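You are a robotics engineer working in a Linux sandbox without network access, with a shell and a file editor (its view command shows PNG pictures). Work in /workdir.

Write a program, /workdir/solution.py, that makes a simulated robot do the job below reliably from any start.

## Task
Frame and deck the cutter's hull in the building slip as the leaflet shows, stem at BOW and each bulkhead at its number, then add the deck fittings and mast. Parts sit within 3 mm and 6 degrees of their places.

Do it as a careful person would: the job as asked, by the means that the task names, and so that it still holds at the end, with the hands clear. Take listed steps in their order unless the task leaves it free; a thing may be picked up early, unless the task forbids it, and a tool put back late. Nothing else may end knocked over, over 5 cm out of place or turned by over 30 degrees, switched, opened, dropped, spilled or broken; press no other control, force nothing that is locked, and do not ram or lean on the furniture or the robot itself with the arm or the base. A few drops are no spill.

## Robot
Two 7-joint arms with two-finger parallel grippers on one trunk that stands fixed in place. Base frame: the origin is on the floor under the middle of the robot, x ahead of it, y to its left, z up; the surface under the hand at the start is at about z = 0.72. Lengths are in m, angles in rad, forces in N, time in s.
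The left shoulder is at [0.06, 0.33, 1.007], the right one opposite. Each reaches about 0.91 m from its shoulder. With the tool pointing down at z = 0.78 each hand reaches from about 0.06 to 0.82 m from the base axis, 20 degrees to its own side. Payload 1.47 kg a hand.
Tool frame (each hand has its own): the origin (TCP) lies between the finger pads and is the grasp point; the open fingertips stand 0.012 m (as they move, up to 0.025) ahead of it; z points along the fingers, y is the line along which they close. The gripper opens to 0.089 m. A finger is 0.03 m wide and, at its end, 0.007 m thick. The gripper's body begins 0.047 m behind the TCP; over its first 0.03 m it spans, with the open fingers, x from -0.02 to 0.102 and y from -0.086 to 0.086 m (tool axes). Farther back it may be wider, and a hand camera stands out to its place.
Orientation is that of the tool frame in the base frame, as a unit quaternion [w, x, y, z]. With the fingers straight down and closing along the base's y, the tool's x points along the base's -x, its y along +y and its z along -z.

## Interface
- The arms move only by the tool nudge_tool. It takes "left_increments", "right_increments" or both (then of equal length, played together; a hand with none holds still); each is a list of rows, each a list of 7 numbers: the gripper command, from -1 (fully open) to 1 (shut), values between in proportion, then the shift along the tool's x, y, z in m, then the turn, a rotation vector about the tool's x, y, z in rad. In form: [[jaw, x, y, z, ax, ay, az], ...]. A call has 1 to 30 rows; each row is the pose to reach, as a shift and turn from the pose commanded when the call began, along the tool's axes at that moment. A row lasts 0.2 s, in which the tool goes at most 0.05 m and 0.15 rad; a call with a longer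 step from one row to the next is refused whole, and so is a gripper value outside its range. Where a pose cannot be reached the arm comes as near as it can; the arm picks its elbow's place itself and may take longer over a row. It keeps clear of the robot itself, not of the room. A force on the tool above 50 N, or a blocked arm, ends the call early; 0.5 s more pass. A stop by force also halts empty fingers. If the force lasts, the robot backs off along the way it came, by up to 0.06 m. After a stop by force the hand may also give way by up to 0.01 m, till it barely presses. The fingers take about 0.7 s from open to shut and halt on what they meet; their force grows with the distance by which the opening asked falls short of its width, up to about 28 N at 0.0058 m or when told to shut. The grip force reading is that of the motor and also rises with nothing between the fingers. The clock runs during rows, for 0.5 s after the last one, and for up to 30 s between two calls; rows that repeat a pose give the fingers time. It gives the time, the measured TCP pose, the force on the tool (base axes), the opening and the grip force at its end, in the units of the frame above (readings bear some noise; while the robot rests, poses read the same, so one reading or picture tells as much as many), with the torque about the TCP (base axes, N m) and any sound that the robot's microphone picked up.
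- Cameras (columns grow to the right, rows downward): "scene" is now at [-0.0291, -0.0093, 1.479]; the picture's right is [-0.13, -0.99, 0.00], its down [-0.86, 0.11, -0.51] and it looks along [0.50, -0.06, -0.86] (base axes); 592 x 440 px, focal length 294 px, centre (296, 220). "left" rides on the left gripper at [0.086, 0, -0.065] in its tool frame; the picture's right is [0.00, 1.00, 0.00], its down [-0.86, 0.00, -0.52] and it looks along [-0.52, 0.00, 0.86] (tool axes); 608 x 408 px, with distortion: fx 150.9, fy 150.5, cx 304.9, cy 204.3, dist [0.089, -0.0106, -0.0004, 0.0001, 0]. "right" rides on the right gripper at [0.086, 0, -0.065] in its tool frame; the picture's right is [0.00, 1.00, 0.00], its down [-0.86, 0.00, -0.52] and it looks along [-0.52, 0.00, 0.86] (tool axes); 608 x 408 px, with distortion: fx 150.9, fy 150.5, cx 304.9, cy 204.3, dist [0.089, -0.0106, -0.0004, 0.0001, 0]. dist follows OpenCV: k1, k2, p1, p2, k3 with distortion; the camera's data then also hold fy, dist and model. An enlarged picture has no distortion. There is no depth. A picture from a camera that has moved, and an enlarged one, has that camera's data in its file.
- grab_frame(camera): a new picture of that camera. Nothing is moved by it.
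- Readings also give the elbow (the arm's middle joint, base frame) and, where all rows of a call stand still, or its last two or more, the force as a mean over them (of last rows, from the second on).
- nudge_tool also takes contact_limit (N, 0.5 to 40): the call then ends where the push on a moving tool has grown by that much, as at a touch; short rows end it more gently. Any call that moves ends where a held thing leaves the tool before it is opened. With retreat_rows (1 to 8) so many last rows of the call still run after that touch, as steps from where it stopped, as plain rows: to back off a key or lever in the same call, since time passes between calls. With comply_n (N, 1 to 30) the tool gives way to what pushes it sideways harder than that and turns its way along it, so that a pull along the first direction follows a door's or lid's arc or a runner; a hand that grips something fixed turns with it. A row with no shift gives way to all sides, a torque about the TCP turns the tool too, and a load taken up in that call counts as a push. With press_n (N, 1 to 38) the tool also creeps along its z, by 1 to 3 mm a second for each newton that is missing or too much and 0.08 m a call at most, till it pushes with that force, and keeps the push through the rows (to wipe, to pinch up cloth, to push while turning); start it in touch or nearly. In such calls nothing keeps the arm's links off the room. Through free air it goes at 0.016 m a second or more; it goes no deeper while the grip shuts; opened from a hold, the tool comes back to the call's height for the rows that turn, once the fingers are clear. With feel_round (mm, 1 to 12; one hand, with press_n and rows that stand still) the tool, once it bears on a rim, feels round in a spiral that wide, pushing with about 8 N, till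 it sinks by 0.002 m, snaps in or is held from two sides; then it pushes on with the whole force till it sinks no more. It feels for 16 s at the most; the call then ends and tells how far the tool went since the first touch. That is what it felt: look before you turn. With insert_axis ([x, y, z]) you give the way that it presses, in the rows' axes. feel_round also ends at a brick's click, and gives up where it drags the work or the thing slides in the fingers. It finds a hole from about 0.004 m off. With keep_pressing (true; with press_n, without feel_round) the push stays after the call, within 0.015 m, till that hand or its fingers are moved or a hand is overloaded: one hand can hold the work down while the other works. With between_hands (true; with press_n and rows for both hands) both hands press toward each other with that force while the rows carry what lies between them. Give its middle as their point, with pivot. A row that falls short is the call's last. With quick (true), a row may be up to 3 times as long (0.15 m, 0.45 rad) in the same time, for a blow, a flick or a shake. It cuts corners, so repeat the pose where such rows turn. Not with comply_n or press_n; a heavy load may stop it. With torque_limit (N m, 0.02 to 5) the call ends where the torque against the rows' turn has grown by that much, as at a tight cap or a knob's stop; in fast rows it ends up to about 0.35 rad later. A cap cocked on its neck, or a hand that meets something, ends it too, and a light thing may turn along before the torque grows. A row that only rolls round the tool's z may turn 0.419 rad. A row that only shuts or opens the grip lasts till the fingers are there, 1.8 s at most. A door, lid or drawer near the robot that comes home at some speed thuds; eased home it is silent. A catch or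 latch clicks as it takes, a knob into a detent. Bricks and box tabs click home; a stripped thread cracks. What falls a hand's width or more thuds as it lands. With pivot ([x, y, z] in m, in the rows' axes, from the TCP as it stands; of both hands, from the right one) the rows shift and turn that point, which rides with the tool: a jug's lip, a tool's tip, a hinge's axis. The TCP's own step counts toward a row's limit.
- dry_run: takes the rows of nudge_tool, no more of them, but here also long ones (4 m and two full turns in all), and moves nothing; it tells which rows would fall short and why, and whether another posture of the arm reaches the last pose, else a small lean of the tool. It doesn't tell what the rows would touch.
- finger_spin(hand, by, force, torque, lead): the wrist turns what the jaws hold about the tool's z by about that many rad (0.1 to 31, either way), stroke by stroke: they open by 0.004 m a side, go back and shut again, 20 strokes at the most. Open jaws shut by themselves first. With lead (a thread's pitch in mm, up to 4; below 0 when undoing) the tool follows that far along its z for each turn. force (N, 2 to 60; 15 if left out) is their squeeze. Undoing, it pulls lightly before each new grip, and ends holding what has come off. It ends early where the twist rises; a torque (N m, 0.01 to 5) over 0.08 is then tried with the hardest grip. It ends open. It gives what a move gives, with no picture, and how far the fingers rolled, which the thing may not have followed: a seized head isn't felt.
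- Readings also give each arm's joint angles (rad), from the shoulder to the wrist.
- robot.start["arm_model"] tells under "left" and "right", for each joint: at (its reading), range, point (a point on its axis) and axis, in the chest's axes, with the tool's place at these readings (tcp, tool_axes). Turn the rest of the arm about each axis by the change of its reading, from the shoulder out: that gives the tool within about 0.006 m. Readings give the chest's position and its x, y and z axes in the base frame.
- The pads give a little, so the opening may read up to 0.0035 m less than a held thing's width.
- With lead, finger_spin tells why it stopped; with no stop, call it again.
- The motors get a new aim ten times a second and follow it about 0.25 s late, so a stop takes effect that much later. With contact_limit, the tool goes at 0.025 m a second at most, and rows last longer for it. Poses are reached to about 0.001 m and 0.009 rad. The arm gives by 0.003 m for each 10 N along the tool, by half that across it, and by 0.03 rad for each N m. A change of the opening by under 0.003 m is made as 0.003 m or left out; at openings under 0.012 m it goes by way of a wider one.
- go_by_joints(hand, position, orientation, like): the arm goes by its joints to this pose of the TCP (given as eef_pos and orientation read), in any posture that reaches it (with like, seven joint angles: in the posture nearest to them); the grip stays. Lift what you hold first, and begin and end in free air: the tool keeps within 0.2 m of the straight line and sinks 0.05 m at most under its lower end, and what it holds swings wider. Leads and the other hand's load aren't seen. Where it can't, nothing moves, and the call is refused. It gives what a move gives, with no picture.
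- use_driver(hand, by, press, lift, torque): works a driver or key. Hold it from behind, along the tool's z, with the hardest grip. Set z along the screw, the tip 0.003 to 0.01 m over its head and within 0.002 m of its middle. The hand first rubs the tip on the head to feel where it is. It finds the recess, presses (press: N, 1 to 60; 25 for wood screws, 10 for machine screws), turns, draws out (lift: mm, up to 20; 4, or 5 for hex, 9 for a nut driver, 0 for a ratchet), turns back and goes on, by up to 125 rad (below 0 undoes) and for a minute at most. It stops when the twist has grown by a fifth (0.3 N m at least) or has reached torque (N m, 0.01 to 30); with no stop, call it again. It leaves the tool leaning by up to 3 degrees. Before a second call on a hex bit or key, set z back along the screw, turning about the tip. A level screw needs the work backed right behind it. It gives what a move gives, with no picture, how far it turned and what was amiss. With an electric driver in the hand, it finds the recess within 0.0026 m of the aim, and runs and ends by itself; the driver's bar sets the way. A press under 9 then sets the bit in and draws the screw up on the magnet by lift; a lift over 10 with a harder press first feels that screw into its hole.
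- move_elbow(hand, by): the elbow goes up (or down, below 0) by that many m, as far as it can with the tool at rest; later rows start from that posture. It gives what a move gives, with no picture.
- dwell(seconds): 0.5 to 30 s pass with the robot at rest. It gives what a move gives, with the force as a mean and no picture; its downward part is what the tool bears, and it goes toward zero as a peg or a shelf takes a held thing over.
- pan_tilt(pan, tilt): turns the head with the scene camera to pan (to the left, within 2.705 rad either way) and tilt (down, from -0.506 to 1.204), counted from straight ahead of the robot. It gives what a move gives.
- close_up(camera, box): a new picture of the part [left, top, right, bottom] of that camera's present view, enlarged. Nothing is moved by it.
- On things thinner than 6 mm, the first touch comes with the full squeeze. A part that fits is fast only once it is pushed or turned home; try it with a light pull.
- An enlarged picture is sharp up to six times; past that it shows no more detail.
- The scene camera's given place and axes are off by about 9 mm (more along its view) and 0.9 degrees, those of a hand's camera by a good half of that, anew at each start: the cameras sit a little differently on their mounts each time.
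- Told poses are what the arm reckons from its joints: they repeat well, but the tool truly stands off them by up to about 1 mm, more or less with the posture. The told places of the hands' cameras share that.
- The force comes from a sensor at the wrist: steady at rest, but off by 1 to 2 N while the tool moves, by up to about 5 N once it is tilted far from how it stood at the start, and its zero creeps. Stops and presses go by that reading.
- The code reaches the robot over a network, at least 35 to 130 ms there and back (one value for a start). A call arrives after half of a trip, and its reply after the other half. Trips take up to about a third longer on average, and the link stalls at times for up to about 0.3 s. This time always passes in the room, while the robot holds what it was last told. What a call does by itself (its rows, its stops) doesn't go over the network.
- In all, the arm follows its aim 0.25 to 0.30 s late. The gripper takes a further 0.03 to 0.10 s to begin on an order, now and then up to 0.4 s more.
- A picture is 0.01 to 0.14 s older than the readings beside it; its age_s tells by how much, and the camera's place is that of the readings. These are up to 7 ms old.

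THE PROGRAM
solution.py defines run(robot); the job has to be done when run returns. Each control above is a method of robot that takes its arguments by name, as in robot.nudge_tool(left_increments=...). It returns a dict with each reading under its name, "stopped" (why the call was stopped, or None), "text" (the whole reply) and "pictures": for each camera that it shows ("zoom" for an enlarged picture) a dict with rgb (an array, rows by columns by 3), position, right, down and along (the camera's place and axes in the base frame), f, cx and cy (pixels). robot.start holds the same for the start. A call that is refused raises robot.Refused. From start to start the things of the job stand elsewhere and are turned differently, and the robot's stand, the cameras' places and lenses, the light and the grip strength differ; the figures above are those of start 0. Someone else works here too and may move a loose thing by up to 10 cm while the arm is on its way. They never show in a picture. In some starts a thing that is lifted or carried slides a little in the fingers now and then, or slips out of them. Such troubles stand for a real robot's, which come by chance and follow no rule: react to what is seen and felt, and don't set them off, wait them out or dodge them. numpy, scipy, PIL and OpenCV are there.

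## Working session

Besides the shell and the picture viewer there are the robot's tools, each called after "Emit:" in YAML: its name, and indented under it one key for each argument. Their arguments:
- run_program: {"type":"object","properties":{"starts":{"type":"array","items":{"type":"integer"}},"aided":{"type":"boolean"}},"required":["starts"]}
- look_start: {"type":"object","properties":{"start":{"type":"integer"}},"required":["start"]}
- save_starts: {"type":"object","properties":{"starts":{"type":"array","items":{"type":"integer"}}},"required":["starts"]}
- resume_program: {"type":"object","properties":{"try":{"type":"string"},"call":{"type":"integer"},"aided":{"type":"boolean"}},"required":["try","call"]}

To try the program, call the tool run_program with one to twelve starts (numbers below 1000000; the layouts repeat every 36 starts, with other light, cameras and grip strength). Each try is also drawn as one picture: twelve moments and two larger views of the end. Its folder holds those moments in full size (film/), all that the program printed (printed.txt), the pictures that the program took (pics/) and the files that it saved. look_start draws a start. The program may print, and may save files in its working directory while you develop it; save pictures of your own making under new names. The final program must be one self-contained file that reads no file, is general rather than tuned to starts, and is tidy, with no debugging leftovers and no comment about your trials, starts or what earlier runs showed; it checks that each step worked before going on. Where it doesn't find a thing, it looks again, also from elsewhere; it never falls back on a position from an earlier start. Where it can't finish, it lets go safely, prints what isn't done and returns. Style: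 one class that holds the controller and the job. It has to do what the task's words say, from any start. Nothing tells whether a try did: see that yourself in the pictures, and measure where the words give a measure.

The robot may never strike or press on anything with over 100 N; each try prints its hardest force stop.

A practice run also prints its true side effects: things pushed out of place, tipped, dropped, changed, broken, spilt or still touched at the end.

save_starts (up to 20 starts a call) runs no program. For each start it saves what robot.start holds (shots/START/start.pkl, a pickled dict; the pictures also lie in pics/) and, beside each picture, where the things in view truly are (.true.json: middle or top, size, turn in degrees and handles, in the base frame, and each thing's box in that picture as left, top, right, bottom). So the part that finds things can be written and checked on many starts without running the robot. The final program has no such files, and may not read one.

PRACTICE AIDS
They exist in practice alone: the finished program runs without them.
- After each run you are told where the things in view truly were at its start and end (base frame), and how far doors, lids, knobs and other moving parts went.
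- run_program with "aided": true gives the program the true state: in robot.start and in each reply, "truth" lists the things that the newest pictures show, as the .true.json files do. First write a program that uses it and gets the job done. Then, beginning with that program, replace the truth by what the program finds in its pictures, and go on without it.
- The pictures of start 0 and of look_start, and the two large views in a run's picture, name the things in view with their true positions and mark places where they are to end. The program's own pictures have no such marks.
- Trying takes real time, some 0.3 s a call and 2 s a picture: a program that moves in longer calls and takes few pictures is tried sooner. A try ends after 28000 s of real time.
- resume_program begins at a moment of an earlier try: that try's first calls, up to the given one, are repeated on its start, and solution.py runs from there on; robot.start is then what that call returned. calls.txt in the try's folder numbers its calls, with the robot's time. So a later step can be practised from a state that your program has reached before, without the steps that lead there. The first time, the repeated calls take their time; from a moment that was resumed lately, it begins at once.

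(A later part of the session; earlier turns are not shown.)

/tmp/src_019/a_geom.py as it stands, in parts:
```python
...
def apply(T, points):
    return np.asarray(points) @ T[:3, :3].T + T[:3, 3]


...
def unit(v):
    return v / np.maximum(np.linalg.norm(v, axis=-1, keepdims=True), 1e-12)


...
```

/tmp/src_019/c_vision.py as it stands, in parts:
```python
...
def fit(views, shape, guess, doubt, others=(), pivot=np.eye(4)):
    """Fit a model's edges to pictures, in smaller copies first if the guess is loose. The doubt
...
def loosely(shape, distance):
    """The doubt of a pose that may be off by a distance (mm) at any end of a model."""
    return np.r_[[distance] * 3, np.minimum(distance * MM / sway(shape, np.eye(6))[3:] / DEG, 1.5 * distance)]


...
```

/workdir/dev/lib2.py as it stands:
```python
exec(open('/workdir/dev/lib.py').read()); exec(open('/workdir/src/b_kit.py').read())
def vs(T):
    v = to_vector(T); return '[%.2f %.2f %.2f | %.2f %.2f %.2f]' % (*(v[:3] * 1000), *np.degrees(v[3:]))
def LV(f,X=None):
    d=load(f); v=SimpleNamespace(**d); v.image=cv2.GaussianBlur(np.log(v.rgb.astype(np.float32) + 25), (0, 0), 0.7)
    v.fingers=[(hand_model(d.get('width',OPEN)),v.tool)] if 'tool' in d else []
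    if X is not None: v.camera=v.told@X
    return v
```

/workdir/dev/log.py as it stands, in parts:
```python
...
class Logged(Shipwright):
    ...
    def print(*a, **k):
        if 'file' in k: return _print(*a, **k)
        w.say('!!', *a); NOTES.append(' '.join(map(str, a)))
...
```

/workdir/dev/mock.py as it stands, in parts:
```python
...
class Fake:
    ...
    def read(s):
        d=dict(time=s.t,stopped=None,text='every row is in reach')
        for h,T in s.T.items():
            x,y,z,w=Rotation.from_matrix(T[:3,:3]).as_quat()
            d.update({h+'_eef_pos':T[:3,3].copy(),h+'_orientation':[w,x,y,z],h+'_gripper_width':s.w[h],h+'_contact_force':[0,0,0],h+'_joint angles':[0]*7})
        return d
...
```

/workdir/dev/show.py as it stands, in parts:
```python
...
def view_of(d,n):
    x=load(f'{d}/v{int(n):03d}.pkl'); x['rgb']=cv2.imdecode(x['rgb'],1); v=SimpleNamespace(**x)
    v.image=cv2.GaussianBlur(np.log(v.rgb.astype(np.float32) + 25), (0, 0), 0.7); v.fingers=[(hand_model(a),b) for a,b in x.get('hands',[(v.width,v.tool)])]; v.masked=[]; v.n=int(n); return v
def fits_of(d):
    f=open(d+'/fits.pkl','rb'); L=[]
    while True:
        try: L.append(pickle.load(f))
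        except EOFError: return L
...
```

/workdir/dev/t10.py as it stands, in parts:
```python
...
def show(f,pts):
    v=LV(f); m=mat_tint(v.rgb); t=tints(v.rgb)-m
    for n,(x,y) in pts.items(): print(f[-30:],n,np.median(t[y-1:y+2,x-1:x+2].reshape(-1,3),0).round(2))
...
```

```bash
cd /workdir && ls runs/021_start8 | head -20; grep -v "^ *[0-9]* *[0-9.]* *STOP" runs/021_start8/log.txt | cut -c1-210 | sed -n 1,200p
```

```text
calls.txt
film
film.png
fits.pkl
log.txt
pics
printed.txt
solution.py
state0002.pkl
state0058.pkl
state0100.pkl
state0144.pkl
state0188.pkl
state0263.pkl
state0323.pkl
state0339.pkl
state0408.pkl
state0454.pkl
state0499.pkl
state0550.pkl
   2 1044.9 ===== transom
   4 1053.1    SHORT left [-1.30 -0.30 -11.30 | 0.00 0.00 -0.23] [360.00 462.00 1030.00 | 180.00 0.00 0.00] [-2.215, 1.016, 2.302, 2.251, -0.691, 1.681, 0.307] []
  10 1060.9 PLAN transom left [-0.00 -26.00 4.63 | 127.28 127.28 0.00] leans 1 0 cpu 0.7
  17 1073.9    fit transom v[1, 2] d [-0.14 0.38 -0.51 | 0.22 0.51 -0.16] sh 0.74/0.77 n 218 sd 0.02 0.04 0.05 0.08 0.05 0.05
  20 1080.0    creep left 0.49 F [ 0.3 -0.1 -0.1] w 16.3
  21 1081.2    seized transom left w 5.3 F [ 0.1 -2.3  0. ]
  22 1084.2    creep left 0.57 F [ 0.4 -0.5 -0.3] w 5.3
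  28 1092.2    fit keel v[3] d [-0.96 0.24 -0.04 | -0.28 -0.12 0.03] sh 0.83/0.86 n 187 sd 0.18 0.31 0.32 0.26 0.16 0.07
  29 1092.2    fit keel v[4] d [0.38 -0.36 -0.17 | 0.07 -0.05 -0.07] sh 0.84/0.85 n 158 sd 0.96 0.28 1.05 0.17 0.16 0.05
  29 1092.2    fit transom v[3, 4] d [-0.37 -1.51 0.52 | 0.32 -0.28 -0.26] sh 0.96/0.92 n 163 sd 0.04 0.04 0.06 0.08 0.17 0.11
  29 1092.2    fit transom v[3, 4] d [-0.37 -1.52 0.52 | 0.32 -0.28 -0.26] sh 0.96/0.92 n 163 sd 0.04 0.04 0.06 0.09 0.17 0.11
  34 1097.4    fit keel v[5] d [-0.27 0.64 -0.72 | 0.59 0.17 -0.08] sh 0.88/0.88 n 160 sd 0.12 0.31 0.32 0.29 0.12 0.06
  35 1097.4    fit keel v[6] d [-0.05 0.01 -0.52 | 0.09 -0.07 0.05] sh 0.85/0.87 n 164 sd 0.87 0.26 1.00 0.17 0.15 0.04
  35 1097.4    fit transom v[5, 6] d [-0.01 0.01 0.06 | 0.01 0.07 -0.05] sh 0.96/0.92 n 163 sd 0.03 0.04 0.06 0.08 0.15 0.10
  35 1097.4    fit transom v[5, 6] d [-0.01 0.01 0.06 | 0.00 0.07 -0.05] sh 0.96/0.92 n 163 sd 0.03 0.04 0.07 0.08 0.15 0.10
  40 1107.1    creep left 31.95 F [-0.1 -0.3 -0.3] w 5.3
  42 1110.0    creep left 26.65 F [ 0.3 -0.1  0. ] w 5.3
  44 1114.7    creep left 0.53 F [ 0.  -0.4  1. ] w 5.3
  58 1138.2    fit keel v[7, 8] d [-1.64 -0.43 0.45 | -0.84 0.10 -0.16] sh 0.68/0.60 n 219 sd 0.09 0.26 0.24 0.19 0.09 0.05
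  58 1138.2    fit transom v[7, 8] d [-0.21 -0.30 -1.38 | 0.55 -0.04 0.04] sh 0.93/0.78 n 192 sd 0.02 0.03 0.06 0.06 0.04 0.05
  58 1138.2 CHECK transom True [0.00 0.00 0.00 | 0.00 0.00 0.00]
  58 1138.2 ===== port stringer
  60 1138.2 PLAN port stringer left [19.50 0.00 18.69 | 180.00 0.00 0.00] leans 1 0 cpu 1.6
  66 1148.9    fit port stringer v[9, 10] d [-0.00 0.51 -0.04 | -0.73 0.03 0.18] sh 0.98/0.98 n 130 sd 2.00 0.06 0.15 0.40 0.11 0.04
  69 1154.7    creep left 0.16 F [ 0.4 -0.3  0.3] w 13.1
  70 1155.9    seized port stringer left w 6.0 F [ 0.3 -0.4  0.2]
  71 1157.9    creep left 0.14 F [ 0.3 -0.3 -0.3] w 6.0
  79 1171.0    fit keel v[11] d [-1.27 0.38 -1.14 | -0.16 -0.05 -0.00] sh 0.86/0.84 n 220 sd 0.30 0.30 0.61 0.23 0.21 0.06
  80 1171.0    fit keel v[12] d [0.89 -1.24 0.53 | -0.03 -0.08 -0.10] sh 0.88/0.87 n 529 sd 0.13 0.29 0.21 0.18 0.07 0.08
  80 1171.0    fit port stringer v[11, 12] d [-0.77 0.32 -0.86 | 1.19 -0.09 -0.00] sh 0.94/0.76 n 181 sd 0.16 0.07 0.07 0.50 0.04 0.05
  80 1171.0    fit port stringer v[11, 12] d [-0.83 0.34 -0.88 | 1.21 -0.10 -0.02] sh 0.94/0.76 n 181 sd 0.17 0.07 0.07 0.50 0.04 0.05
  83 1174.9    fit keel v[13] d [-0.02 0.38 0.93 | 0.09 0.09 0.01] sh 0.88/0.85 n 219 sd 0.26 0.34 0.39 0.30 0.22 0.08
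  84 1174.9    fit keel v[14] d [0.80 -1.54 -0.34 | -0.07 -0.13 -0.07] sh 0.88/0.87 n 510 sd 0.12 0.28 0.20 0.18 0.07 0.08
  84 1174.9    fit port stringer v[13, 14] d [0.02 0.01 1.02 | 1.14 -0.06 -0.01] sh 0.93/0.75 n 175 sd 0.16 0.07 0.08 0.48 0.05 0.05
  84 1174.9    fit port stringer v[13, 14] d [0.04 0.00 1.03 | 1.12 -0.06 -0.01] sh 0.93/0.73 n 175 sd 0.16 0.07 0.08 0.48 0.05 0.05
  87 1180.8    creep left 0.50 F [ 0.6 -0.5  0.6] w 6.0
 100 1203.3    fit keel v[15, 16] d [-1.00 -0.08 -0.31 | -0.49 -0.17 0.02] sh 0.81/0.79 n 796 sd 0.11 0.38 0.20 0.32 0.09 0.04
 100 1203.3    fit port stringer v[15, 16] d [0.53 -0.37 0.03 | -1.31 0.03 0.08] sh 0.91/0.89 n 221 sd 0.23 0.06 0.19 0.62 0.13 0.04
 100 1203.3 CHECK port stringer True [0.00 0.00 0.00 | 0.00 0.00 0.00]
 100 1203.3 ===== starboard stringer
 102 1203.3 PLAN starboard stringer left [-135.72 0.00 21.23 | 177.78 0.00 28.16] leans 18 18 cpu 1.9
 111 1219.1    fit starboard stringer v[17, 18] d [-0.24 0.68 -0.45 | -0.66 0.07 0.21] sh 0.98/0.97 n 101 sd 0.10 0.09 0.23 0.30 0.13 0.05
 114 1226.0    creep left 0.47 F [ 0.5 -0.4  0.2] w 13.6
 115 1227.2    seized starboard stringer left w 6.0 F [ 0.3 -0.2  0. ]
 116 1229.2    creep left 0.23 F [ 0.3 -0.2 -0.3] w 6.0
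 125 1244.6    fit keel v[19] d [-1.02 0.21 -0.02 | -0.41 -0.09 0.05] sh 0.89/0.87 n 182 sd 0.38 0.19 0.82 0.16 0.25 0.05
 126 1244.6    fit keel v[20] d [0.34 -0.88 -0.95 | 0.06 0.04 -0.12] sh 0.88/0.87 n 605 sd 0.10 0.28 0.16 0.18 0.06 0.08
 126 1244.6    fit starboard stringer v[19, 20] d [-0.18 0.58 0.67 | 0.99 -0.30 0.08] sh 0.93/0.86 n 157 sd 0.12 0.12 0.08 0.48 0.05 0.07
 126 1244.6    fit starboard stringer v[19, 20] d [-0.19 0.58 0.67 | 0.99 -0.30 0.08] sh 0.94/0.86 n 157 sd 0.12 0.12 0.08 0.48 0.05 0.07
 129 1249.0    fit keel v[21] d [0.39 0.28 -0.68 | -0.05 -0.16 -0.06] sh 0.90/0.88 n 130 sd 0.33 0.36 0.63 0.33 0.23 0.06
 130 1249.0    fit keel v[22] d [-0.11 -1.13 -0.31 | 0.13 0.26 -0.00] sh 0.87/0.85 n 233 sd 0.07 0.20 0.15 0.15 0.05 0.06
 130 1249.0    fit starboard stringer v[21, 22] d [-0.47 0.38 -0.69 | 0.35 0.01 0.26] sh 0.92/0.91 n 170 sd 0.13 0.09 0.08 0.47 0.05 0.06
 130 1249.0    fit starboard stringer v[21, 22] d [-0.43 0.39 -0.69 | 0.38 0.02 0.26] sh 0.89/0.90 n 169 sd 0.13 0.09 0.08 0.47 0.05 0.06
 133 1254.8    creep left 0.52 F [ 0.4 -0.4  0. ] w 6.0
 144 1275.0    fit keel v[23, 24] d [-1.19 0.34 -0.27 | -0.27 -0.22 -0.02] sh 0.89/0.88 n 615 sd 0.13 0.37 0.14 0.32 0.11 0.03
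 144 1275.0    fit starboard stringer v[23, 24] d [1.08 -0.23 -0.15 | -2.73 0.33 -0.09] sh 0.96/0.93 n 158 sd 0.17 0.07 0.26 0.46 0.17 0.04
 144 1275.0 CHECK starboard stringer True [0.00 0.00 0.00 | 0.00 0.00 0.00]
 144 1275.0 ===== aft deck
 149 1281.8 PLAN aft deck right [29.65 -32.90 20.43 | 0.00 180.00 0.00] leans 1 0 cpu 0.1
 155 1291.9    fit aft deck v[25, 26] d [-0.01 0.35 -0.04 | 0.14 0.38 0.02] sh 0.96/0.95 n 662 sd 0.05 0.03 0.07 0.15 0.09 0.04
 159 1298.9    creep left 0.78 F [-0.8  0.3  0. ] w 40.5
 160 1300.2    seized aft deck right w 33.6 F [-1.1  0.6  0.7]
 161 1302.2    creep left 0.48 F [-0.7  0.7 -0.3] w 33.1
 170 1317.2    fit keel v[27] d [-0.26 -0.10 -0.23 | 0.10 -0.30 -0.18] sh 0.92/0.91 n 62 sd 0.15 0.78 0.18 0.65 0.16 0.05
 171 1317.2    fit keel v[28] d [-0.49 1.16 -0.79 | 0.03 0.23 0.11] sh 0.81/0.83 n 230 sd 0.10 0.36 0.21 0.19 0.09 0.13
 171 1317.2    fit aft deck v[27, 28] d [-0.79 -0.44 1.12 | 0.65 -0.15 0.42] sh 0.85/0.72 n 524 sd 0.04 0.05 0.06 0.07 0.09 0.07
 171 1317.2    fit aft deck v[27, 28] d [-0.80 -0.44 1.12 | 0.65 -0.16 0.41] sh 0.85/0.72 n 521 sd 0.04 0.05 0.06 0.07 0.09 0.07
 174 1321.2    fit keel v[29] d [0.36 -0.58 1.44 | 0.07 -0.30 -0.20] sh 0.87/0.85 n 68 sd 0.20 0.35 0.37 0.33 0.18 0.06
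 175 1321.2    fit keel v[30] d [-0.63 -0.76 -0.72 | -0.22 0.48 0.26] sh 0.84/0.86 n 64 sd 0.06 0.26 0.13 0.18 0.08 0.12
 175 1321.2    fit aft deck v[29, 30] d [-0.06 -0.14 0.38 | -0.10 -0.14 -0.01] sh 0.87/0.79 n 518 sd 0.04 0.05 0.06 0.07 0.09 0.07
 175 1321.2    fit aft deck v[29, 30] d [-0.06 -0.14 0.39 | -0.10 -0.14 -0.01] sh 0.87/0.79 n 518 sd 0.04 0.05 0.06 0.07 0.09 0.07
 178 1327.2    creep left 0.59 F [-0.7  0.9  0.4] w 33.1
 188 1345.9    fit keel v[31, 32] d [0.27 -0.56 -1.30 | -0.45 -0.28 0.01] sh 0.90/0.88 n 302 sd 0.09 0.34 0.14 0.29 0.08 0.03
 188 1345.9    fit aft deck v[31, 32] d [-0.28 0.05 1.17 | -0.17 0.06 -0.28] sh 0.84/0.81 n 610 sd 0.05 0.04 0.08 0.18 0.11 0.05
 188 1345.9 CHECK aft deck True [0.00 0.00 0.00 | 0.00 0.00 0.00]
 188 1345.9 ===== fore deck
 190 1345.9 PLAN fore deck right [-68.25 38.10 20.07 | 180.00 0.00 0.00] leans 1 0 cpu 0.1
 199 1361.5    fit fore deck v[33, 34] d [0.34 0.17 -0.14 | 0.93 -0.03 0.16] sh 0.97/0.97 n 665 sd 0.06 0.04 0.07 0.13 0.08 0.04
 203 1368.5    creep left 0.58 F [-0.9  0.6  0.1] w 45.5
 204 1369.7    seized fore deck right w 37.5 F [-0.9  0.7  0.2]
 205 1371.7    creep left 0.09 F [-1.1  0.4 -0.7] w 37.5
 213 1388.1    fit keel v[35] d [-0.89 0.78 0.73 | 0.28 -0.05 -0.04] sh 0.90/0.92 n 18 sd 0.86 0.69 0.91 0.61 0.25 0.08
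 214 1388.1    fit keel v[36] d [-0.26 -0.30 -1.04 | -0.07 0.03 0.00] sh 0.84/0.84 n 370 sd 0.39 0.66 0.57 0.15 0.11 0.11
 214 1388.1    fit fore deck v[35, 36] d [1.20 0.68 2.10 | -0.00 -0.18 0.30] sh 0.90/0.86 n 680 sd 0.06 0.04 0.05 0.08 0.04 0.05
 214 1388.1    fit fore deck v[35, 36] d [1.20 0.68 2.12 | 0.02 -0.17 0.30] sh 0.90/0.86 n 679 sd 0.06 0.04 0.05 0.08 0.04 0.05
 217 1392.9    fit keel v[37] d [-1.12 -0.15 -0.46 | -0.00 -0.09 0.09] sh 0.85/0.87 n 31 sd 0.42 0.78 0.44 0.65 0.23 0.08
 218 1392.9    fit keel v[38] d [0.68 -0.67 -0.75 | -0.55 -0.10 -0.27] sh 0.81/0.82 n 68 sd 0.33 0.56 0.47 0.09 0.10 0.11
 218 1392.9    fit fore deck v[37, 38] d [0.02 -0.22 -0.31 | 0.21 0.05 0.01] sh 0.81/0.71 n 659 sd 0.06 0.04 0.06 0.08 0.05 0.05
 218 1392.9    fit fore deck v[37, 38] d [0.02 -0.21 -0.32 | 0.21 0.05 0.01] sh 0.81/0.71 n 659 sd 0.06 0.04 0.06 0.08 0.05 0.05
 221 1398.8    creep left 8.58 F [-0.9  0.5 -0.1] w 37.5
 223 1401.5    creep left 8.65 F [-1.2  0.4  0.3] w 37.5
 225 1404.0    creep left 8.57 F [-1.1  0.4 -0.1] w 37.5
 227 1406.6    creep left 8.57 F [-1.5  0.5 -0.1] w 37.5
 229 1409.1    creep left 8.45 F [-1.3  0.6 -0.2] w 37.5
 231 1412.0    creep left 7.86 F [-0.8  0.7  0.1] w 37.5
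 233 1414.8    creep left 8.56 F [-1.   1.1  0.3] w 37.5
 235 1417.7    creep left 8.40 F [-0.9  0.7 -0.4] w 37.5
 237 1420.3    creep left 8.08 F [-0.9  0.2 -0.3] w 37.5
 239 1422.9    creep left 8.48 F [-0.9  0.7  0.2] w 37.5
 241 1425.7    creep left 8.38 F [-1.   0.3  0. ] w 37.5
 243 1428.8    creep left 5.27 F [-0.9  0.5  0.3] w 37.5
 245 1431.1    creep left 6.58 F [-0.9  0.6  0. ] w 37.5
 247 1433.5    creep left 8.21 F [-1.   0.8  0. ] w 37.5
 249 1436.8    creep left 0.99 F [-0.6  0.7  0.4] w 37.5
 263 1460.0    fit keel v[39, 40] d [-0.36 0.01 -0.13 | 0.02 0.03 0.01] sh 0.85/0.81 n 181 sd 0.13 0.47 0.22 0.40 0.12 0.05
 263 1460.0    fit fore deck v[39, 40] d [-0.16 -0.30 0.17 | -0.50 -0.03 0.03] sh 0.94/0.93 n 742 sd 0.07 0.05 0.11 0.13 0.09 0.06
 263 1460.0 CHECK fore deck True [0.00 0.00 0.00 | 0.00 0.00 0.00]
 263 1460.0 ===== windlass
 264 1460.0    cannot reach right [499.66 -273.40 847.48 | 127.08 127.28 0.27] ease 0.145 right hand would fall short: row 9, 10, 11 (row 9: joint 7 at its end (1 is at the shoulder); short by 0.001 m and 0.82 
 265 1460.0    cannot reach right [499.65 -268.70 849.86 | 119.13 119.26 -15.43] ease 0.149 right hand would fall short: row 9, 10, 11 (row 9: joint 2, 7 at its end (1 is at the shoulder); short by 0.0 m and 0.
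 266 1460.0    cannot reach right [499.66 -278.10 849.85 | -119.22 -119.47 -15.95] ease 0.147 right hand would fall short: row 9, 10, 11 (row 9: joint 7 at its end (1 is at the shoulder); short by 0.001 m and 0
 268 1460.0 PLAN windlass right [-3.80 0.00 28.73 | 178.46 -0.00 -23.49] leans 15 15 cpu 3.7
 274 1474.3    fit windlass v[41, 42] d [0.45 -0.01 -0.57 | -0.18 -0.03 0.02] sh 0.91/0.89 n 300 sd 0.04 0.03 0.06 0.11 0.14 0.06
 277 1483.0    creep left 0.78 F [-1.3  0.7 -0.5] w 60.0
 278 1484.4    seized windlass right w 46.0 F [-1.3  0.8 -0.6]
 279 1486.2    creep left 0.57 F [-1.2  0.6 -0.5] w 46.0
 286 1498.2    fit fore deck v[43] d [-0.20 -0.20 -0.26 | -0.30 -0.09 0.02] sh 0.92/0.95 n 139 sd 0.05 0.04 0.05 0.14 0.03 0.05
 287 1498.2    fit fore deck v[44] d [-0.88 -0.09 -0.38 | 0.02 0.16 0.23] sh 0.90/0.90 n 292 sd 0.07 0.25 0.21 0.07 0.09 0.11
 287 1498.2    fit windlass v[43, 44] d [1.47 0.28 1.42 | 0.23 -0.97 -0.29] sh 0.75/0.75 n 196 sd 0.06 0.03 0.05 0.10 0.20 0.16
 287 1498.2    fit windlass v[43, 44] d [1.53 0.24 1.48 | 0.26 -0.83 -0.26] sh 0.75/0.76 n 199 sd 0.06 0.02 0.04 0.10 0.20 0.15
 290 1501.6    fit fore deck v[45] d [-0.11 -0.01 0.24 | 0.06 0.04 0.03] sh 0.94/0.93 n 161 sd 0.05 0.03 0.04 0.14 0.03 0.04
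 291 1501.6    fit fore deck v[46] d [-0.88 -0.04 -0.40 | -0.01 0.13 0.20] sh 0.90/0.91 n 278 sd 0.07 0.24 0.21 0.07 0.09 0.11
 291 1501.6    fit windlass v[45, 46] d [-0.02 -0.02 -0.09 | -0.02 -0.35 0.04] sh 0.72/0.75 n 198 sd 0.06 0.02 0.04 0.10 0.19 0.15
 291 1501.6    fit windlass v[45, 46] d [0.02 -0.02 -0.05 | -0.05 -0.31 0.09] sh 0.72/0.75 n 197 sd 0.06 0.02 0.04 0.10 0.20 0.15
 296 1509.1    creep left 4.91 F [-1.   0.4 -0.3] w 46.0
 298 1511.8    creep left 5.12 F [-1.3  0.7  0. ] w 46.0
 300 1514.2    creep left 5.21 F [-1.4  0.1 -0.1] w 46.0
 302 1517.0    creep left 3.93 F [-1.1  1.1 -0.3] w 46.0
 304 1519.9    creep left 5.05 F [-1.5  0.8 -0.3] w 46.0
 306 1522.7    creep left 5.24 F [-1.2  0.9 -0.2] w 46.0
 308 1525.5    creep left 4.92 F [-1.3  0.7  0. ] w 46.0
 310 1528.0    creep left 1.10 F [-1.2 -0.1  2. ] w 46.0
 323 1549.8    fit fore deck v[47, 48] d [-0.72 -0.25 0.03 | -0.44 0.23 0.08] sh 0.91/0.90 n 147 sd 0.04 0.02 0.06 0.08 0.07 0.03
 323 1549.8    fit windlass v[47, 48] d [-0.17 -0.30 0.06 | 0.17 -0.24 0.09] sh 0.84/0.83 n 296 sd 0.03 0.03 0.04 0.08 0.13 0.06
 323 1549.8 CHECK windlass True [0.00 0.00 0.00 | 0.00 0.00 0.00]
 323 1549.8 ===== grating
 325 1549.8 PLAN grating right [0.00 0.00 26.45 | 180.00 0.00 0.00] leans 0 0 cpu 4.8
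 332 1566.0    fit grating v[49, 50] d [-0.10 0.03 0.26 | 0.06 -0.24 -0.02] sh 0.89/0.87 n 1018 sd 0.03 0.03 0.05 0.14 0.11 0.06
 336 1573.6    creep left 0.76 F [-0.9  0.5  0.1] w 58.0
 337 1575.3    seized grating right w 43.9 F [-0.9  0.6  0.1]
 338 1577.4    creep left 0.69 F [-0.6  0.7 -0.6] w 43.9
 339 1579.6    TEXT ['heard: thud']
 339 1579.6 !! Setback: the grating slipped from the fingers.
 339 1579.6 ===== grating
 348 1594.1 make_out grating v[51, 52, 53] [383.73 -480.61 733.92 | 1.02 -0.00 44.76] tilt 1 sh 0.91/0.91 n 1396 col 0.94 cpu 23
 358 1634.9 make_out grating v[54, 55, 56] [383.78 -480.68 733.93 | 0.12 0.20 44.96] tilt 0 sh 0.93/0.92 n 1442 col 0.85 cpu 19
 358 1634.9    fit grating v[54, 55, 56] d [0.00 -0.00 -0.00 | -0.01 -0.01 -0.00] sh 0.93/0.92 n 1442 sd 0.04 0.04 0.05 0.20 0.19 0.08
 358 1634.9 found grating [383.78 -480.68 733.93 | 0.12 0.19 44.96]
 360 1634.9 PLAN grating right [0.00 -0.00 28.64 | 127.28 -127.28 -0.00] leans 0 0 cpu 4.3
 366 1667.2    fit grating v[57, 58] d [0.20 -0.07 0.20 | -0.06 -0.06 -0.04] sh 0.93/0.92 n 1018 sd 0.03 0.03 0.05 0.13 0.13 0.06
 369 1673.7    creep left 0.60 F [-1.   0.8 -0.1] w 63.7
 370 1675.2    seized grating right w 49.9 F [-1.1  0.8 -0.1]
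 371 1677.2    creep left 0.44 F [-1.3  0.8 -0.5] w 49.9
 380 1690.2    fit fore deck v[59] d [-1.23 -0.08 0.27 | -0.79 -0.03 0.04] sh 0.93/0.92 n 82 sd 0.03 0.08 0.12 0.21 0.14 0.09
 381 1690.2    fit fore deck v[60] d [-1.55 0.45 -0.11 | -0.01 0.13 0.11] sh 0.94/0.95 n 192 sd 0.19 0.06 0.11 0.11 0.06 0.04
 381 1690.2    fit grating v[59, 60] d [0.20 -1.53 1.62 | -0.07 -0.15 -0.07] sh 0.92/0.78 n 574 sd 0.03 0.06 0.06 0.10 0.13 0.08
 381 1690.2    fit grating v[59, 60] d [0.20 -1.54 1.64 | -0.07 -0.14 -0.07] sh 0.92/0.78 n 574 sd 0.03 0.06 0.06 0.10 0.13 0.08
 385 1694.9    fit fore deck v[61] d [-0.04 0.06 0.04 | 0.45 -0.02 -0.04] sh 0.90/0.89 n 113 sd 0.03 0.08 0.10 0.05 0.10 0.08
 386 1694.9    fit fore deck v[62] d [-1.44 0.30 -0.13 | -0.09 0.20 0.11] sh 0.93/0.94 n 162 sd 0.18 0.06 0.11 0.10 0.07 0.04
 386 1694.9    fit grating v[61, 62] d [0.01 -0.11 0.09 | -0.07 0.01 0.00] sh 0.89/0.73 n 567 sd 0.03 0.06 0.06 0.10 0.13 0.08
 386 1694.9    fit grating v[61, 62] d [0.01 -0.12 0.09 | -0.08 0.01 0.00] sh 0.89/0.73 n 567 sd 0.03 0.06 0.06 0.10 0.13 0.08
 389 1700.4    creep left 5.32 F [-1.3  0.7  0.8] w 49.9
 391 1702.8    creep left 5.47 F [-0.8  0.8  0.6] w 49.9
 393 1705.2    creep left 5.61 F [-1.6  0.4  0.4] w 49.9
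 395 1708.3    creep left 1.73 F [-1.   0.5  0.6] w 49.9
 408 1727.9    fit fore deck v[63, 64] d [-0.95 0.08 -0.03 | -1.06 -0.33 0.20] sh 0.88/0.85 n 140 sd 0.03 0.05 0.08 0.09 0.07 0.04
 408 1727.9    fit grating v[63, 64] d [0.21 0.31 0.56 | -0.72 -0.31 -0.19] sh 0.88/0.78 n 1017 sd 0.03 0.04 0.05 0.14 0.14 0.07
 408 1727.9 CHECK grating True [0.00 0.00 0.00 | 0.00 0.00 0.00]
 408 1727.9 ===== skylight
 410 1727.9 PLAN skylight right [5.83 0.00 32.77 | 178.46 -0.00 -23.49] leans 9 15 cpu 4.8
 420 1748.1    fit skylight v[65, 66] d [-1.72 -1.00 0.01 | -0.56 1.08 1.95] sh 0.85/0.78 n 597 sd 0.05 0.04 0.04 0.13 0.11 0.09
 424 1755.5    creep left 1.07 F [-1.1  0.9  0.1] w 45.5
 425 1756.9    seized skylight right w 32.0 F [-0.9  0.8  0.4]
 426 1758.9    creep left 0.30 F [-1.1  0.6 -0.3] w 32.0
 432 1772.2    fit aft deck v[67] d [-0.64 -0.04 -0.12 | -0.52 -0.16 0.11] sh 0.95/0.95 n 89 sd 0.05 0.04 0.04 0.17 0.05 0.04
 433 1772.2    fit aft deck v[68] d [-0.19 0.21 -0.76 | 0.31 0.11 -0.04] sh 0.84/0.87 n 319 sd 0.11 0.30 0.24 0.07 0.08 0.09
 433 1772.2    fit skylight v[67, 68] d [2.18 0.08 1.62 | -0.13 -0.80 0.65] sh 0.86/0.75 n 363 sd 0.06 0.03 0.04 0.13 0.09 0.10
 433 1772.2    fit skylight v[67, 68] d [2.20 0.08 1.63 | -0.13 -0.80 0.66] sh 0.85/0.75 n 363 sd 0.06 0.03 0.04 0.13 0.09 0.10
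 436 1775.7    fit aft deck v[69] d [-0.12 0.22 0.11 | 0.30 -0.04 -0.01] sh 0.99/0.99 n 79 sd 0.04 0.03 0.03 0.13 0.03 0.04
 437 1775.7    fit aft deck v[70] d [-0.06 0.11 -1.04 | 0.00 0.14 -0.03] sh 0.86/0.89 n 275 sd 0.11 0.29 0.24 0.07 0.08 0.09
 437 1775.7    fit skylight v[69, 70] d [-0.07 -0.02 -0.04 | -0.11 0.03 0.07] sh 0.85/0.65 n 365 sd 0.06 0.03 0.04 0.12 0.09 0.10
 437 1775.7    fit skylight v[69, 70] d [-0.07 -0.02 -0.04 | -0.11 0.04 0.07] sh 0.84/0.65 n 365 sd 0.06 0.03 0.04 0.12 0.09 0.10
 440 1781.6    creep left 1.03 F [-1.   1.   0.6] w 32.0
 454 1804.4    fit aft deck v[71, 72] d [-0.44 0.04 -0.11 | -0.61 -0.24 0.08] sh 0.93/0.89 n 246 sd 0.03 0.02 0.04 0.09 0.06 0.03
 454 1804.4    fit skylight v[71, 72] d [-0.43 0.29 -0.00 | -0.08 -0.02 -0.08] sh 0.96/0.96 n 542 sd 0.04 0.04 0.04 0.15 0.12 0.08
 454 1804.4 CHECK skylight True [0.00 0.00 0.00 | 0.00 0.00 0.00]
 454 1804.4 ===== companion
 456 1804.4 PLAN companion right [0.00 0.00 30.89 | 180.00 0.00 0.00] leans 0 0 cpu 6.4
 464 1822.8    fit companion v[73, 74] d [0.01 -0.07 -0.16 | 0.29 0.44 -0.17] sh 0.81/0.74 n 225 sd 0.03 0.03 0.05 0.10 0.09 0.06
 468 1830.0    creep left 0.59 F [-0.9  1.1  0.3] w 54.1
 469 1831.8    seized companion right w 39.6 F [-1.8  0.   3.9]
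 470 1833.8    creep left 0.47 F [-1.1  1.1 -0.1] w 39.6
 476 1846.0    fit aft deck v[75] d [-0.69 -0.26 -0.01 | -0.17 -0.34 0.09] sh 0.98/0.98 n 56 sd 0.04 0.09 0.09 0.34 0.19 0.05
 477 1846.0    fit aft deck v[76] d [0.24 0.88 -0.96 | 0.26 0.20 -0.05] sh 0.81/0.84 n 232 sd 0.12 0.33 0.28 0.09 0.09 0.11
 477 1846.0    fit companion v[75, 76] d [1.77 0.32 2.09 | 0.05 -0.77 -0.30] sh 0.71/0.69 n 175 sd 0.04 0.05 0.05 0.14 0.08 0.10
 477 1846.0    fit companion v[75, 76] d [1.77 0.31 2.11 | 0.04 -0.76 -0.28] sh 0.74/0.71 n 175 sd 0.04 0.05 0.05 0.14 0.08 0.10
 480 1849.3    fit aft deck v[77] d [0.23 0.11 -0.05 | -0.23 -0.00 -0.01] sh 0.98/0.98 n 58 sd 0.04 0.08 0.07 0.29 0.15 0.05
 481 1849.3    fit aft deck v[78] d [-0.14 0.13 -0.27 | 0.36 0.14 -0.20] sh 0.83/0.87 n 207 sd 0.11 0.29 0.24 0.08 0.09 0.11
 481 1849.3    fit companion v[77, 78] d [-0.01 0.08 0.06 | -0.11 0.07 -0.00] sh 0.80/0.76 n 170 sd 0.04 0.05 0.05 0.15 0.07 0.10
 481 1849.3    fit companion v[77, 78] d [-0.01 0.07 0.07 | -0.08 0.09 0.03] sh 0.78/0.74 n 170 sd 0.04 0.05 0.05 0.15 0.07 0.10
```

```bash
cd /workdir && ls dev; cat dev/t33.py; cat dev/show.py; ls dev/t3*.py | tail; cat runs/021_start8/printed.txt | tail -5
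```

```text
base.py
cal.pkl
crop.py
dbg.py
e1.py
e10.py
e11.py
e2.py
e3.py
e4.py
e5.py
e6.py
e7.py
e8.py
e9.py
first.py
geo.py
gridcal.py
lib.py
lib2.py
lint.py
log.py
mock.py
mont.py
ortho.py
pnp.py
replay.py
shapes0.py
show.py
st.sh
state.py
sub.py
t1.py
t10.py
t11.py
t12.py
t13.py
t14.py
t15.py
t16.py
t17.py
t18.py
t19.py
t2.py
t20.py
t21.py
t22.py
t23.py
t24.py
t25.py
t26.py
t27.py
t28.py
t29.py
t3.py
t30.py
t31.py
t32.py
t33.py
t34.py
t35.py
t4.py
t5.py
t6.py
t7.py
t8.py
t9.py
exec(open('/workdir/dev/show.py').read().split("if __name__")[0])
for d in sys.argv[1:]:
    d='runs/'+d; F=fits_of(d); seen=None; print(d)
    for name,ns,g,T,doubt,more in F:
        if doubt is not None and len(doubt)==6 and doubt[1]==0.3 and 'pivot' in more:
            if seen==name: continue
            seen=name; v=load(f'{d}/v{ns[0]:03d}.pkl'); tool=v['tool']
            held=inv(tool)@g; D=inv(tool)@T@inv(held)   # motion in the tool frame at the TCP
            tip=np.array([0,0,.018]); m=(apply(D,tip)-tip)*1000
            print('  %-18s %-5s tool xyz %5.1f %5.1f %5.1f rot %s w %.0f'%(name,v['hand'],*m,np.degrees(to_vector(D)[3:]).round(1),v['width']*1000))
# show.py rundir cols n1 n2 ... : views with the fits made on them
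exec(open('/workdir/dev/lib2.py').read())
def view_of(d,n):
    x=load(f'{d}/v{int(n):03d}.pkl'); x['rgb']=cv2.imdecode(x['rgb'],1); v=SimpleNamespace(**x)
    v.image=cv2.GaussianBlur(np.log(v.rgb.astype(np.float32) + 25), (0, 0), 0.7); v.fingers=[(hand_model(a),b) for a,b in x.get('hands',[(v.width,v.tool)])]; v.masked=[]; v.n=int(n); return v
def fits_of(d):
    f=open(d+'/fits.pkl','rb'); L=[]
    while True:
        try: L.append(pickle.load(f))
        except EOFError: return L
SL=new_part("slip", slip_model(), (0, 0, 0), None, [], rest=16, entry=0, caught=0, twins=1); P={p.name:p for p in [SL,*sum(leaflet(SL),[])]}
if __name__=='__main__':
    d=glob.glob('/workdir/runs/'+sys.argv[1])[0]; F=fits_of(d); L=[]
    for n in sys.argv[3:]:
        raw=n.startswith('r'); n=int(n.lstrip('r')); v=view_of(d,n)
        last={f[0]:f[3] for f in F if n in f[1]} if not raw else {}
        im=draw(v,[(P[k].shape,T) for k,T in last.items()],[(P[k].shape,T) for k,T in v.poses.items() if T is not None and k not in last])
        cv2.putText(im,str(n),(4,16),0,.55,(0,255,255),1); L.append(im)
    sheet(L,'m',int(sys.argv[2]))
dev/t3.py
dev/t30.py
dev/t31.py
dev/t32.py
dev/t33.py
dev/t34.py
dev/t35.py
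Setback: the grating slipped from the fingers. The hull is framed, decked and fitted out.
done 20 calls 562 time 1976.0 cpu 120
```

```bash
cd /workdir && grep -v "^ *[0-9]* *[0-9.]* *STOP" runs/021_start8/log.txt | cut -c1-210 | sed -n 200,260p; cat shots/8/pics/*scene.true.json | head -c 3000
```

```text
 481 1849.3    fit companion v[77, 78] d [-0.01 0.07 0.07 | -0.08 0.09 0.03] sh 0.78/0.74 n 170 sd 0.04 0.05 0.05 0.15 0.07 0.10
 486 1856.6    creep left 1.37 F [-1.1  0.   3. ] w 39.6
 499 1878.5    fit aft deck v[79, 80] d [-0.52 -0.33 -0.04 | -0.21 -0.25 0.09] sh 0.74/0.64 n 124 sd 0.06 0.04 0.08 0.09 0.10 0.04
 499 1878.5    fit companion v[79, 80] d [-0.54 -0.07 0.00 | -0.03 -0.02 0.47] sh 0.82/0.77 n 225 sd 0.03 0.04 0.05 0.11 0.09 0.06
 499 1878.5 CHECK companion True [0.00 0.00 0.00 | 0.00 0.00 0.00]
 499 1878.5 ===== mast
 501 1878.5 PLAN mast right [-0.00 0.00 162.79 | 166.30 68.88 0.00] leans 0 0 cpu 2.9
 509 1894.9    fit mast v[81, 82] d [-0.70 0.70 -1.01 | 0.30 0.35 0.63] sh 0.78/0.83 n 251 sd 0.09 0.05 0.08 0.02 0.04 2.58
 512 1901.1    creep left 0.30 F [-0.4  1.   0.3] w 24.4
 513 1902.3    seized mast right w 8.5 F [-0.4  0.8  0.4]
 514 1904.5    creep left 0.61 F [-0.6  0.8  0. ] w 8.5
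 523 1917.2    fit fore deck v[83] d [-1.15 -0.25 0.22 | -0.37 0.00 0.05] sh 0.90/0.92 n 145 sd 0.08 0.09 0.19 0.20 0.12 0.06
 524 1917.2    fit fore deck v[84] d [-2.01 0.41 0.83 | -0.02 0.07 -0.00] sh 0.97/0.97 n 212 sd 0.32 0.06 0.31 0.19 0.09 0.05
 524 1917.2    fit mast v[83, 84] d [1.42 1.09 2.20 | -0.06 -0.30 -0.03] sh 0.89/0.90 n 176 sd 0.09 0.09 0.12 0.06 0.06 0.99
 524 1917.2    fit mast v[83, 84] d [1.39 1.08 2.40 | -0.07 -0.26 0.14] sh 0.87/0.86 n 174 sd 0.09 0.09 0.13 0.06 0.06 0.99
 528 1921.4    fit fore deck v[85] d [0.15 0.13 -0.24 | -0.29 -0.00 -0.02] sh 0.90/0.92 n 139 sd 0.08 0.09 0.19 0.21 0.11 0.06
 529 1921.4    fit fore deck v[86] d [-1.85 0.31 0.91 | 0.03 0.12 0.01] sh 0.90/0.92 n 214 sd 0.32 0.06 0.30 0.19 0.09 0.05
 529 1921.4    fit mast v[85, 86] d [0.12 0.18 0.13 | 0.05 -0.06 0.17] sh 0.84/0.88 n 174 sd 0.10 0.09 0.13 0.06 0.06 0.99
 529 1921.4    fit mast v[85, 86] d [0.12 0.18 0.11 | 0.05 -0.06 0.12] sh 0.84/0.86 n 174 sd 0.10 0.09 0.13 0.06 0.06 0.99
 534 1932.4    creep left 2.61 F [-0.9  0.4  0.5] w 8.5
 536 1935.4    creep left 2.49 F [-0.6  0.9  0.3] w 8.5
 550 1957.8    fit fore deck v[87, 88] d [-0.30 -0.49 -0.41 | -0.42 0.07 -0.02] sh 0.93/0.93 n 224 sd 0.06 0.04 0.14 0.19 0.08 0.04
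 550 1957.8    fit mast v[87, 88] d [-0.12 0.16 1.76 | -0.02 -0.19 0.18] sh 0.74/0.78 n 223 sd 0.06 0.10 0.08 0.04 0.03 1.94
 550 1957.8 CHECK mast True [0.00 0.00 0.00 | 0.00 0.00 0.00]
 550 1957.8 ===== true up
 558 1968.3    fit slip v[89, 90] d [0.14 -0.61 -0.72 | 0.20 0.13 -0.04] sh 0.86/0.80 n 396 sd 0.06 0.14 0.53 0.21 0.16 0.05
 558 1968.3    fit fore deck v[89, 90] d [-0.76 0.09 0.81 | 0.14 -0.12 0.01] sh 0.88/0.80 n 295 sd 0.07 0.08 0.28 0.25 0.18 0.06
 558 1968.3 !! The hull is framed, decked and fitted out.
{"time_s": 0.0, "things": [{"name": "false keel", "centre": [0.598, -0.155, 0.77], "size": [0.386, 0.018, 0.082], "yaw": -90.0, "tilt": 0, "foot_top_z": [0.729, 0.811], "box": [222, 153, 343, 194]}, {"name": "bulkhead", "centre": [0.438, 0.195, 0.756], "size": [0.005, 0.062, 0.054], "yaw": 0.0, "tilt": 0, "foot_top_z": [0.729, 0.783], "box": [161, 235, 185, 248]}, {"name": "bulkhead", "centre": [0.574, 0.195, 0.756], "size": [0.005, 0.084, 0.054], "yaw": 0.0, "tilt": 0, "foot_top_z": [0.729, 0.783], "box": [156, 196, 186, 210]}, {"name": "bulkhead", "centre": [0.336, 0.195, 0.756], "size": [0.005, 0.1, 0.054], "yaw": 0.0, "tilt": 0, "foot_top_z": [0.729, 0.783], "box": [154, 267, 196, 283]}, {"name": "bulkhead", "centre": [0.506, 0.195, 0.756], "size": [0.005, 0.11, 0.054], "yaw": 0.0, "tilt": 0, "foot_top_z": [0.729, 0.783], "box": [152, 213, 193, 230]}, {"name": "bulkhead", "centre": [0.608, 0.195, 0.756], "size": [0.005, 0.114, 0.054], "yaw": 0.0, "tilt": 0, "foot_top_z": [0.729, 0.783], "box": [151, 187, 191, 203]}, {"name": "bulkhead", "centre": [0.404, 0.195, 0.756], "size": [0.005, 0.106, 0.054], "yaw": 0.0, "tilt": 0, "foot_top_z": [0.729, 0.783], "box": [153, 244, 195, 260]}, {"name": "bulkhead", "centre": [0.54, 0.195, 0.756], "size": [0.005, 0.096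, 0.054], "yaw": 0.0, "tilt": 0, "foot_top_z": [0.729, 0.783], "box": [154, 205, 189, 219]}, {"name": "bulkhead", "centre": [0.37, 0.195, 0.756], "size": [0.005, 0.088, 0.054], "yaw": 0.0, "tilt": 0, "foot_top_z": [0.729, 0.783], "box": [156, 256, 192, 270]}, {"name": "bulkhead", "centre": [0.472, 0.195, 0.756], "size": [0.005, 0.076, 0.054], "yaw": 0.0, "tilt": 0, "foot_top_z": [0.729, 0.783], "box": [158, 225, 186, 238]}, {"name": "transom", "centre": [0.565, 0.093, 0.756], "size": [0.005, 0.066, 0.054], "yaw": -90.0, "tilt": 0, "foot_top_z": [0.729, 0.783], "box": [204, 187, 211, 208]}, {"name": "deck stringer", "centre": [0.408, -0.082, 0.742], "size": [0.33, 0.006, 0.01], "yaw": -90.0, "tilt": 0, "foot_top_z": [0.737, 0.747], "box": [218, 219, 330, 247]}, {"name": "deck stringer", "centre": [0.37, -0.082, 0.742], "size": [0.33, 0.006, 0.01], "yaw": -90.0, "tilt": 0, "foot_top_z": [0.737, 0.747], "box": [220, 229, 335, 259]}, {"name": "aft deck", "centre": [0.357, -0.353, 0.743], "size": [0.143, 0.106, 0.005], "yaw": -90.0, "tilt": 0, "foot_top_z": [0.741, 0.746], "box": [343, 207, 400, 242]}, {"name": "fore deck", "centre": [0.512, -0.512, 0.743], "size": [0.224, 0.114, 0.005], "yaw": 0.0, "tilt": 0, "foot_top_z": [0.741, 0.746], "box": [378, 153, 428, 208]}, {"name": "skylight", "centre": [0.278, 0.132, 0.736], "size": [0.034, 0.032, 0.022], "yaw": -22.0, "tilt": 21, "foot_top_z": [0.718, 0.754], "box": [199, 287, 214, 302]}]}
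```

```bash
cd /workdir && cat dev/lib2.py | head -30; cat > dev/t36.py <<'EOF'
exec(open('/workdir/dev/show.py').read().split("if __name__")[0])
d='runs/'+sys.argv[1]; F=fits_of(d); seen=set()
for name,ns,g,T,doubt,more in F:
    if doubt is None or len(ns)!=2 or 'pivot' in more or (name,*ns) in seen: continue
    if P[name].kind not in sys.argv[2:]: continue
    seen.add((name,*ns))
    out=[]
    for n in ns:
        v=view_of(d,n); others=[(P[k].shape,Q) for k,Q in v.poses.items() if Q is not None and k!=name]
        f=fit([v],P[name].shape,T,loosely(P[name].shape,2),others)
        c=P[name].shape.corners.mean(0); ray=apply(T,c)-v.camera[:3,3]
        dd=apply(f.pose,c)-apply(T,c)
        out.append('v%d %s dist %.0f along %.2f side %.2f sh %.2f'%(n,v.hand[0],np.linalg.norm(ray)*1e3,dd@unit(ray)*1e3,np.linalg.norm(dd-unit(ray)*(dd@unit(ray)))*1e3,f.share))
    print('%-12s'%name,'z %.2f'%(T[2,3]*1e3),' | '.join(out))
EOF
OMP_NUM_THREADS=1 python3 dev/t36.py 021_start8 deck fitting frame; python3 dev/t33.py 021_start8 017_start8 019_start8
```

```text
exec(open('/workdir/dev/lib.py').read()); exec(open('/workdir/src/b_kit.py').read())
def vs(T):
    v = to_vector(T); return '[%.2f %.2f %.2f | %.2f %.2f %.2f]' % (*(v[:3] * 1000), *np.degrees(v[3:]))
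def LV(f,X=None):
    d=load(f); v=SimpleNamespace(**d); v.image=cv2.GaussianBlur(np.log(v.rgb.astype(np.float32) + 25), (0, 0), 0.7)
    v.fingers=[(hand_model(d.get('width',OPEN)),v.tool)] if 'tool' in d else []
    if X is not None: v.camera=v.told@X
    return v
transom      z 783.15 v1 l dist 175 along 0.03 side 0.06 sh 0.79 | v2 l dist 169 along -0.54 side 0.19 sh 0.97
transom      z 814.81 v7 l dist 176 along -0.10 side 0.01 sh 0.99 | v8 l dist 169 along 0.61 side 1.33 sh 0.99
aft deck     z 746.53 v25 r dist 158 along -0.11 side 0.09 sh 0.97 | v26 r dist 164 along -0.02 side 0.13 sh 0.97
aft deck     z 819.78 v31 r dist 185 along -0.59 side 0.20 sh 0.95 | v32 r dist 191 along -0.40 side 0.32 sh 0.95
fore deck    z 746.40 v33 r dist 161 along 0.04 side 0.04 sh 0.97 | v34 r dist 156 along -0.02 side 0.06 sh 0.99
fore deck    z 820.33 v39 r dist 231 along 0.20 side 0.01 sh 0.95 | v40 r dist 197 along -0.38 side 0.03 sh 0.93
windlass     z 733.75 v41 r dist 210 along -0.45 side 0.05 sh 0.92 | v42 r dist 203 along -0.47 side 0.03 sh 0.91
windlass     z 820.20 v47 r dist 177 along -0.38 side 0.08 sh 0.89 | v48 r dist 163 along -0.31 side 0.09 sh 0.87
grating      z 734.31 v49 r dist 175 along -0.42 side 0.06 sh 0.88 | v50 r dist 175 along -0.02 side 0.03 sh 0.93
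grating      z 734.13 v57 r dist 178 along -0.43 side 0.02 sh 0.92 | v58 r dist 178 along -0.33 side 0.05 sh 0.92
grating      z 820.49 v63 r dist 187 along -0.61 side 0.11 sh 0.91 | v64 r dist 187 along -0.29 side 0.15 sh 0.94
skylight     z 729.89 v65 r dist 178 along -0.77 side 0.06 sh 0.99 | v66 r dist 184 along -0.89 side 0.20 sh 0.99
skylight     z 820.23 v71 r dist 189 along -0.13 side 0.05 sh 0.97 | v72 r dist 178 along -0.59 side 0.07 sh 0.95
companion    z 734.02 v73 r dist 177 along -0.35 side 0.17 sh 0.91 | v74 r dist 177 along -0.35 side 0.14 sh 0.91
companion    z 820.49 v79 r dist 184 along -0.57 side 0.09 sh 0.86 | v80 r dist 184 along -0.21 side 0.07 sh 0.86
fore deck    z 819.95 v89 r dist 276 along -0.64 side 0.80 sh 0.94 | v90 r dist 297 along -0.51 side 0.22 sh 0.97
runs/021_start8
  transom            left  tool xyz  -1.4  -0.4  -0.4 rot [-0.3  0.3  0.3] w 5
  port stringer      left  tool xyz  -0.8  -0.3   0.8 rot [1.2 0.1 0. ] w 6
  starboard stringer left  tool xyz  -0.2  -0.3  -0.1 rot [1.  0.3 0.2] w 6
  aft deck           right tool xyz   0.6  -0.2  -0.8 rot [-0.7 -0.2 -0.4] w 33
  fore deck          right tool xyz   1.0  -0.3  -1.9 rot [-0.   0.2 -0.3] w 38
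  windlass           right tool xyz   0.9  -0.3  -1.6 rot [0.3 1.  0.2] w 46
  grating            right tool xyz   1.5  -0.2  -1.6 rot [0.1 0.1 0.1] w 50
  skylight           right tool xyz   1.5  -0.1  -2.1 rot [-0.3  0.8 -0.6] w 32
  companion          right tool xyz   1.6  -0.3  -2.1 rot [0.  0.8 0.3] w 40
  mast               right tool xyz   1.4  -0.4  -2.2 rot [-0.3  0.2  0. ] w 8
runs/017_start8
  transom            left  tool xyz  -1.3  -0.4  -0.6 rot [-0.4  0.4  0. ] w 5
  port stringer      left  tool xyz  -0.7  -0.2   0.6 rot [ 1.5  0.1 -0. ] w 6
  starboard stringer right tool xyz  -0.3  -0.1  -1.7 rot [-0.2 -0.4 -0.1] w 6
  aft deck           right tool xyz   0.1  -0.2  -0.8 rot [-0.8  0.1 -0.5] w 33
  fore deck          right tool xyz   1.1   0.3  -1.2 rot [ 0.2  0.4 -0.1] w 38
  windlass           right tool xyz   0.3  -0.2  -0.7 rot [-0.1  1.8 -0.2] w 46
  grating            right tool xyz   1.1  -0.2  -2.0 rot [-0.1  0.1 -0. ] w 44
  skylight           right tool xyz   1.7  -0.2  -1.4 rot [ 0.   2.3 -0.2] w 32
runs/019_start8
  transom            left  tool xyz  -1.7  -0.6  -0.3 rot [ 0.2 -0.1  0.4] w 5
  port stringer      left  tool xyz  -0.2  -0.1   1.4 rot [ 0.2 -0.5 -0.1] w 6
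  starboard stringer left  tool xyz  -0.4  -0.5   1.3 rot [ 0.6 -1.2 -0. ] w 6
  port stringer      left  tool xyz  -0.9  -0.3   0.5 rot [ 0.3 -2.2  0.3] w 6
```

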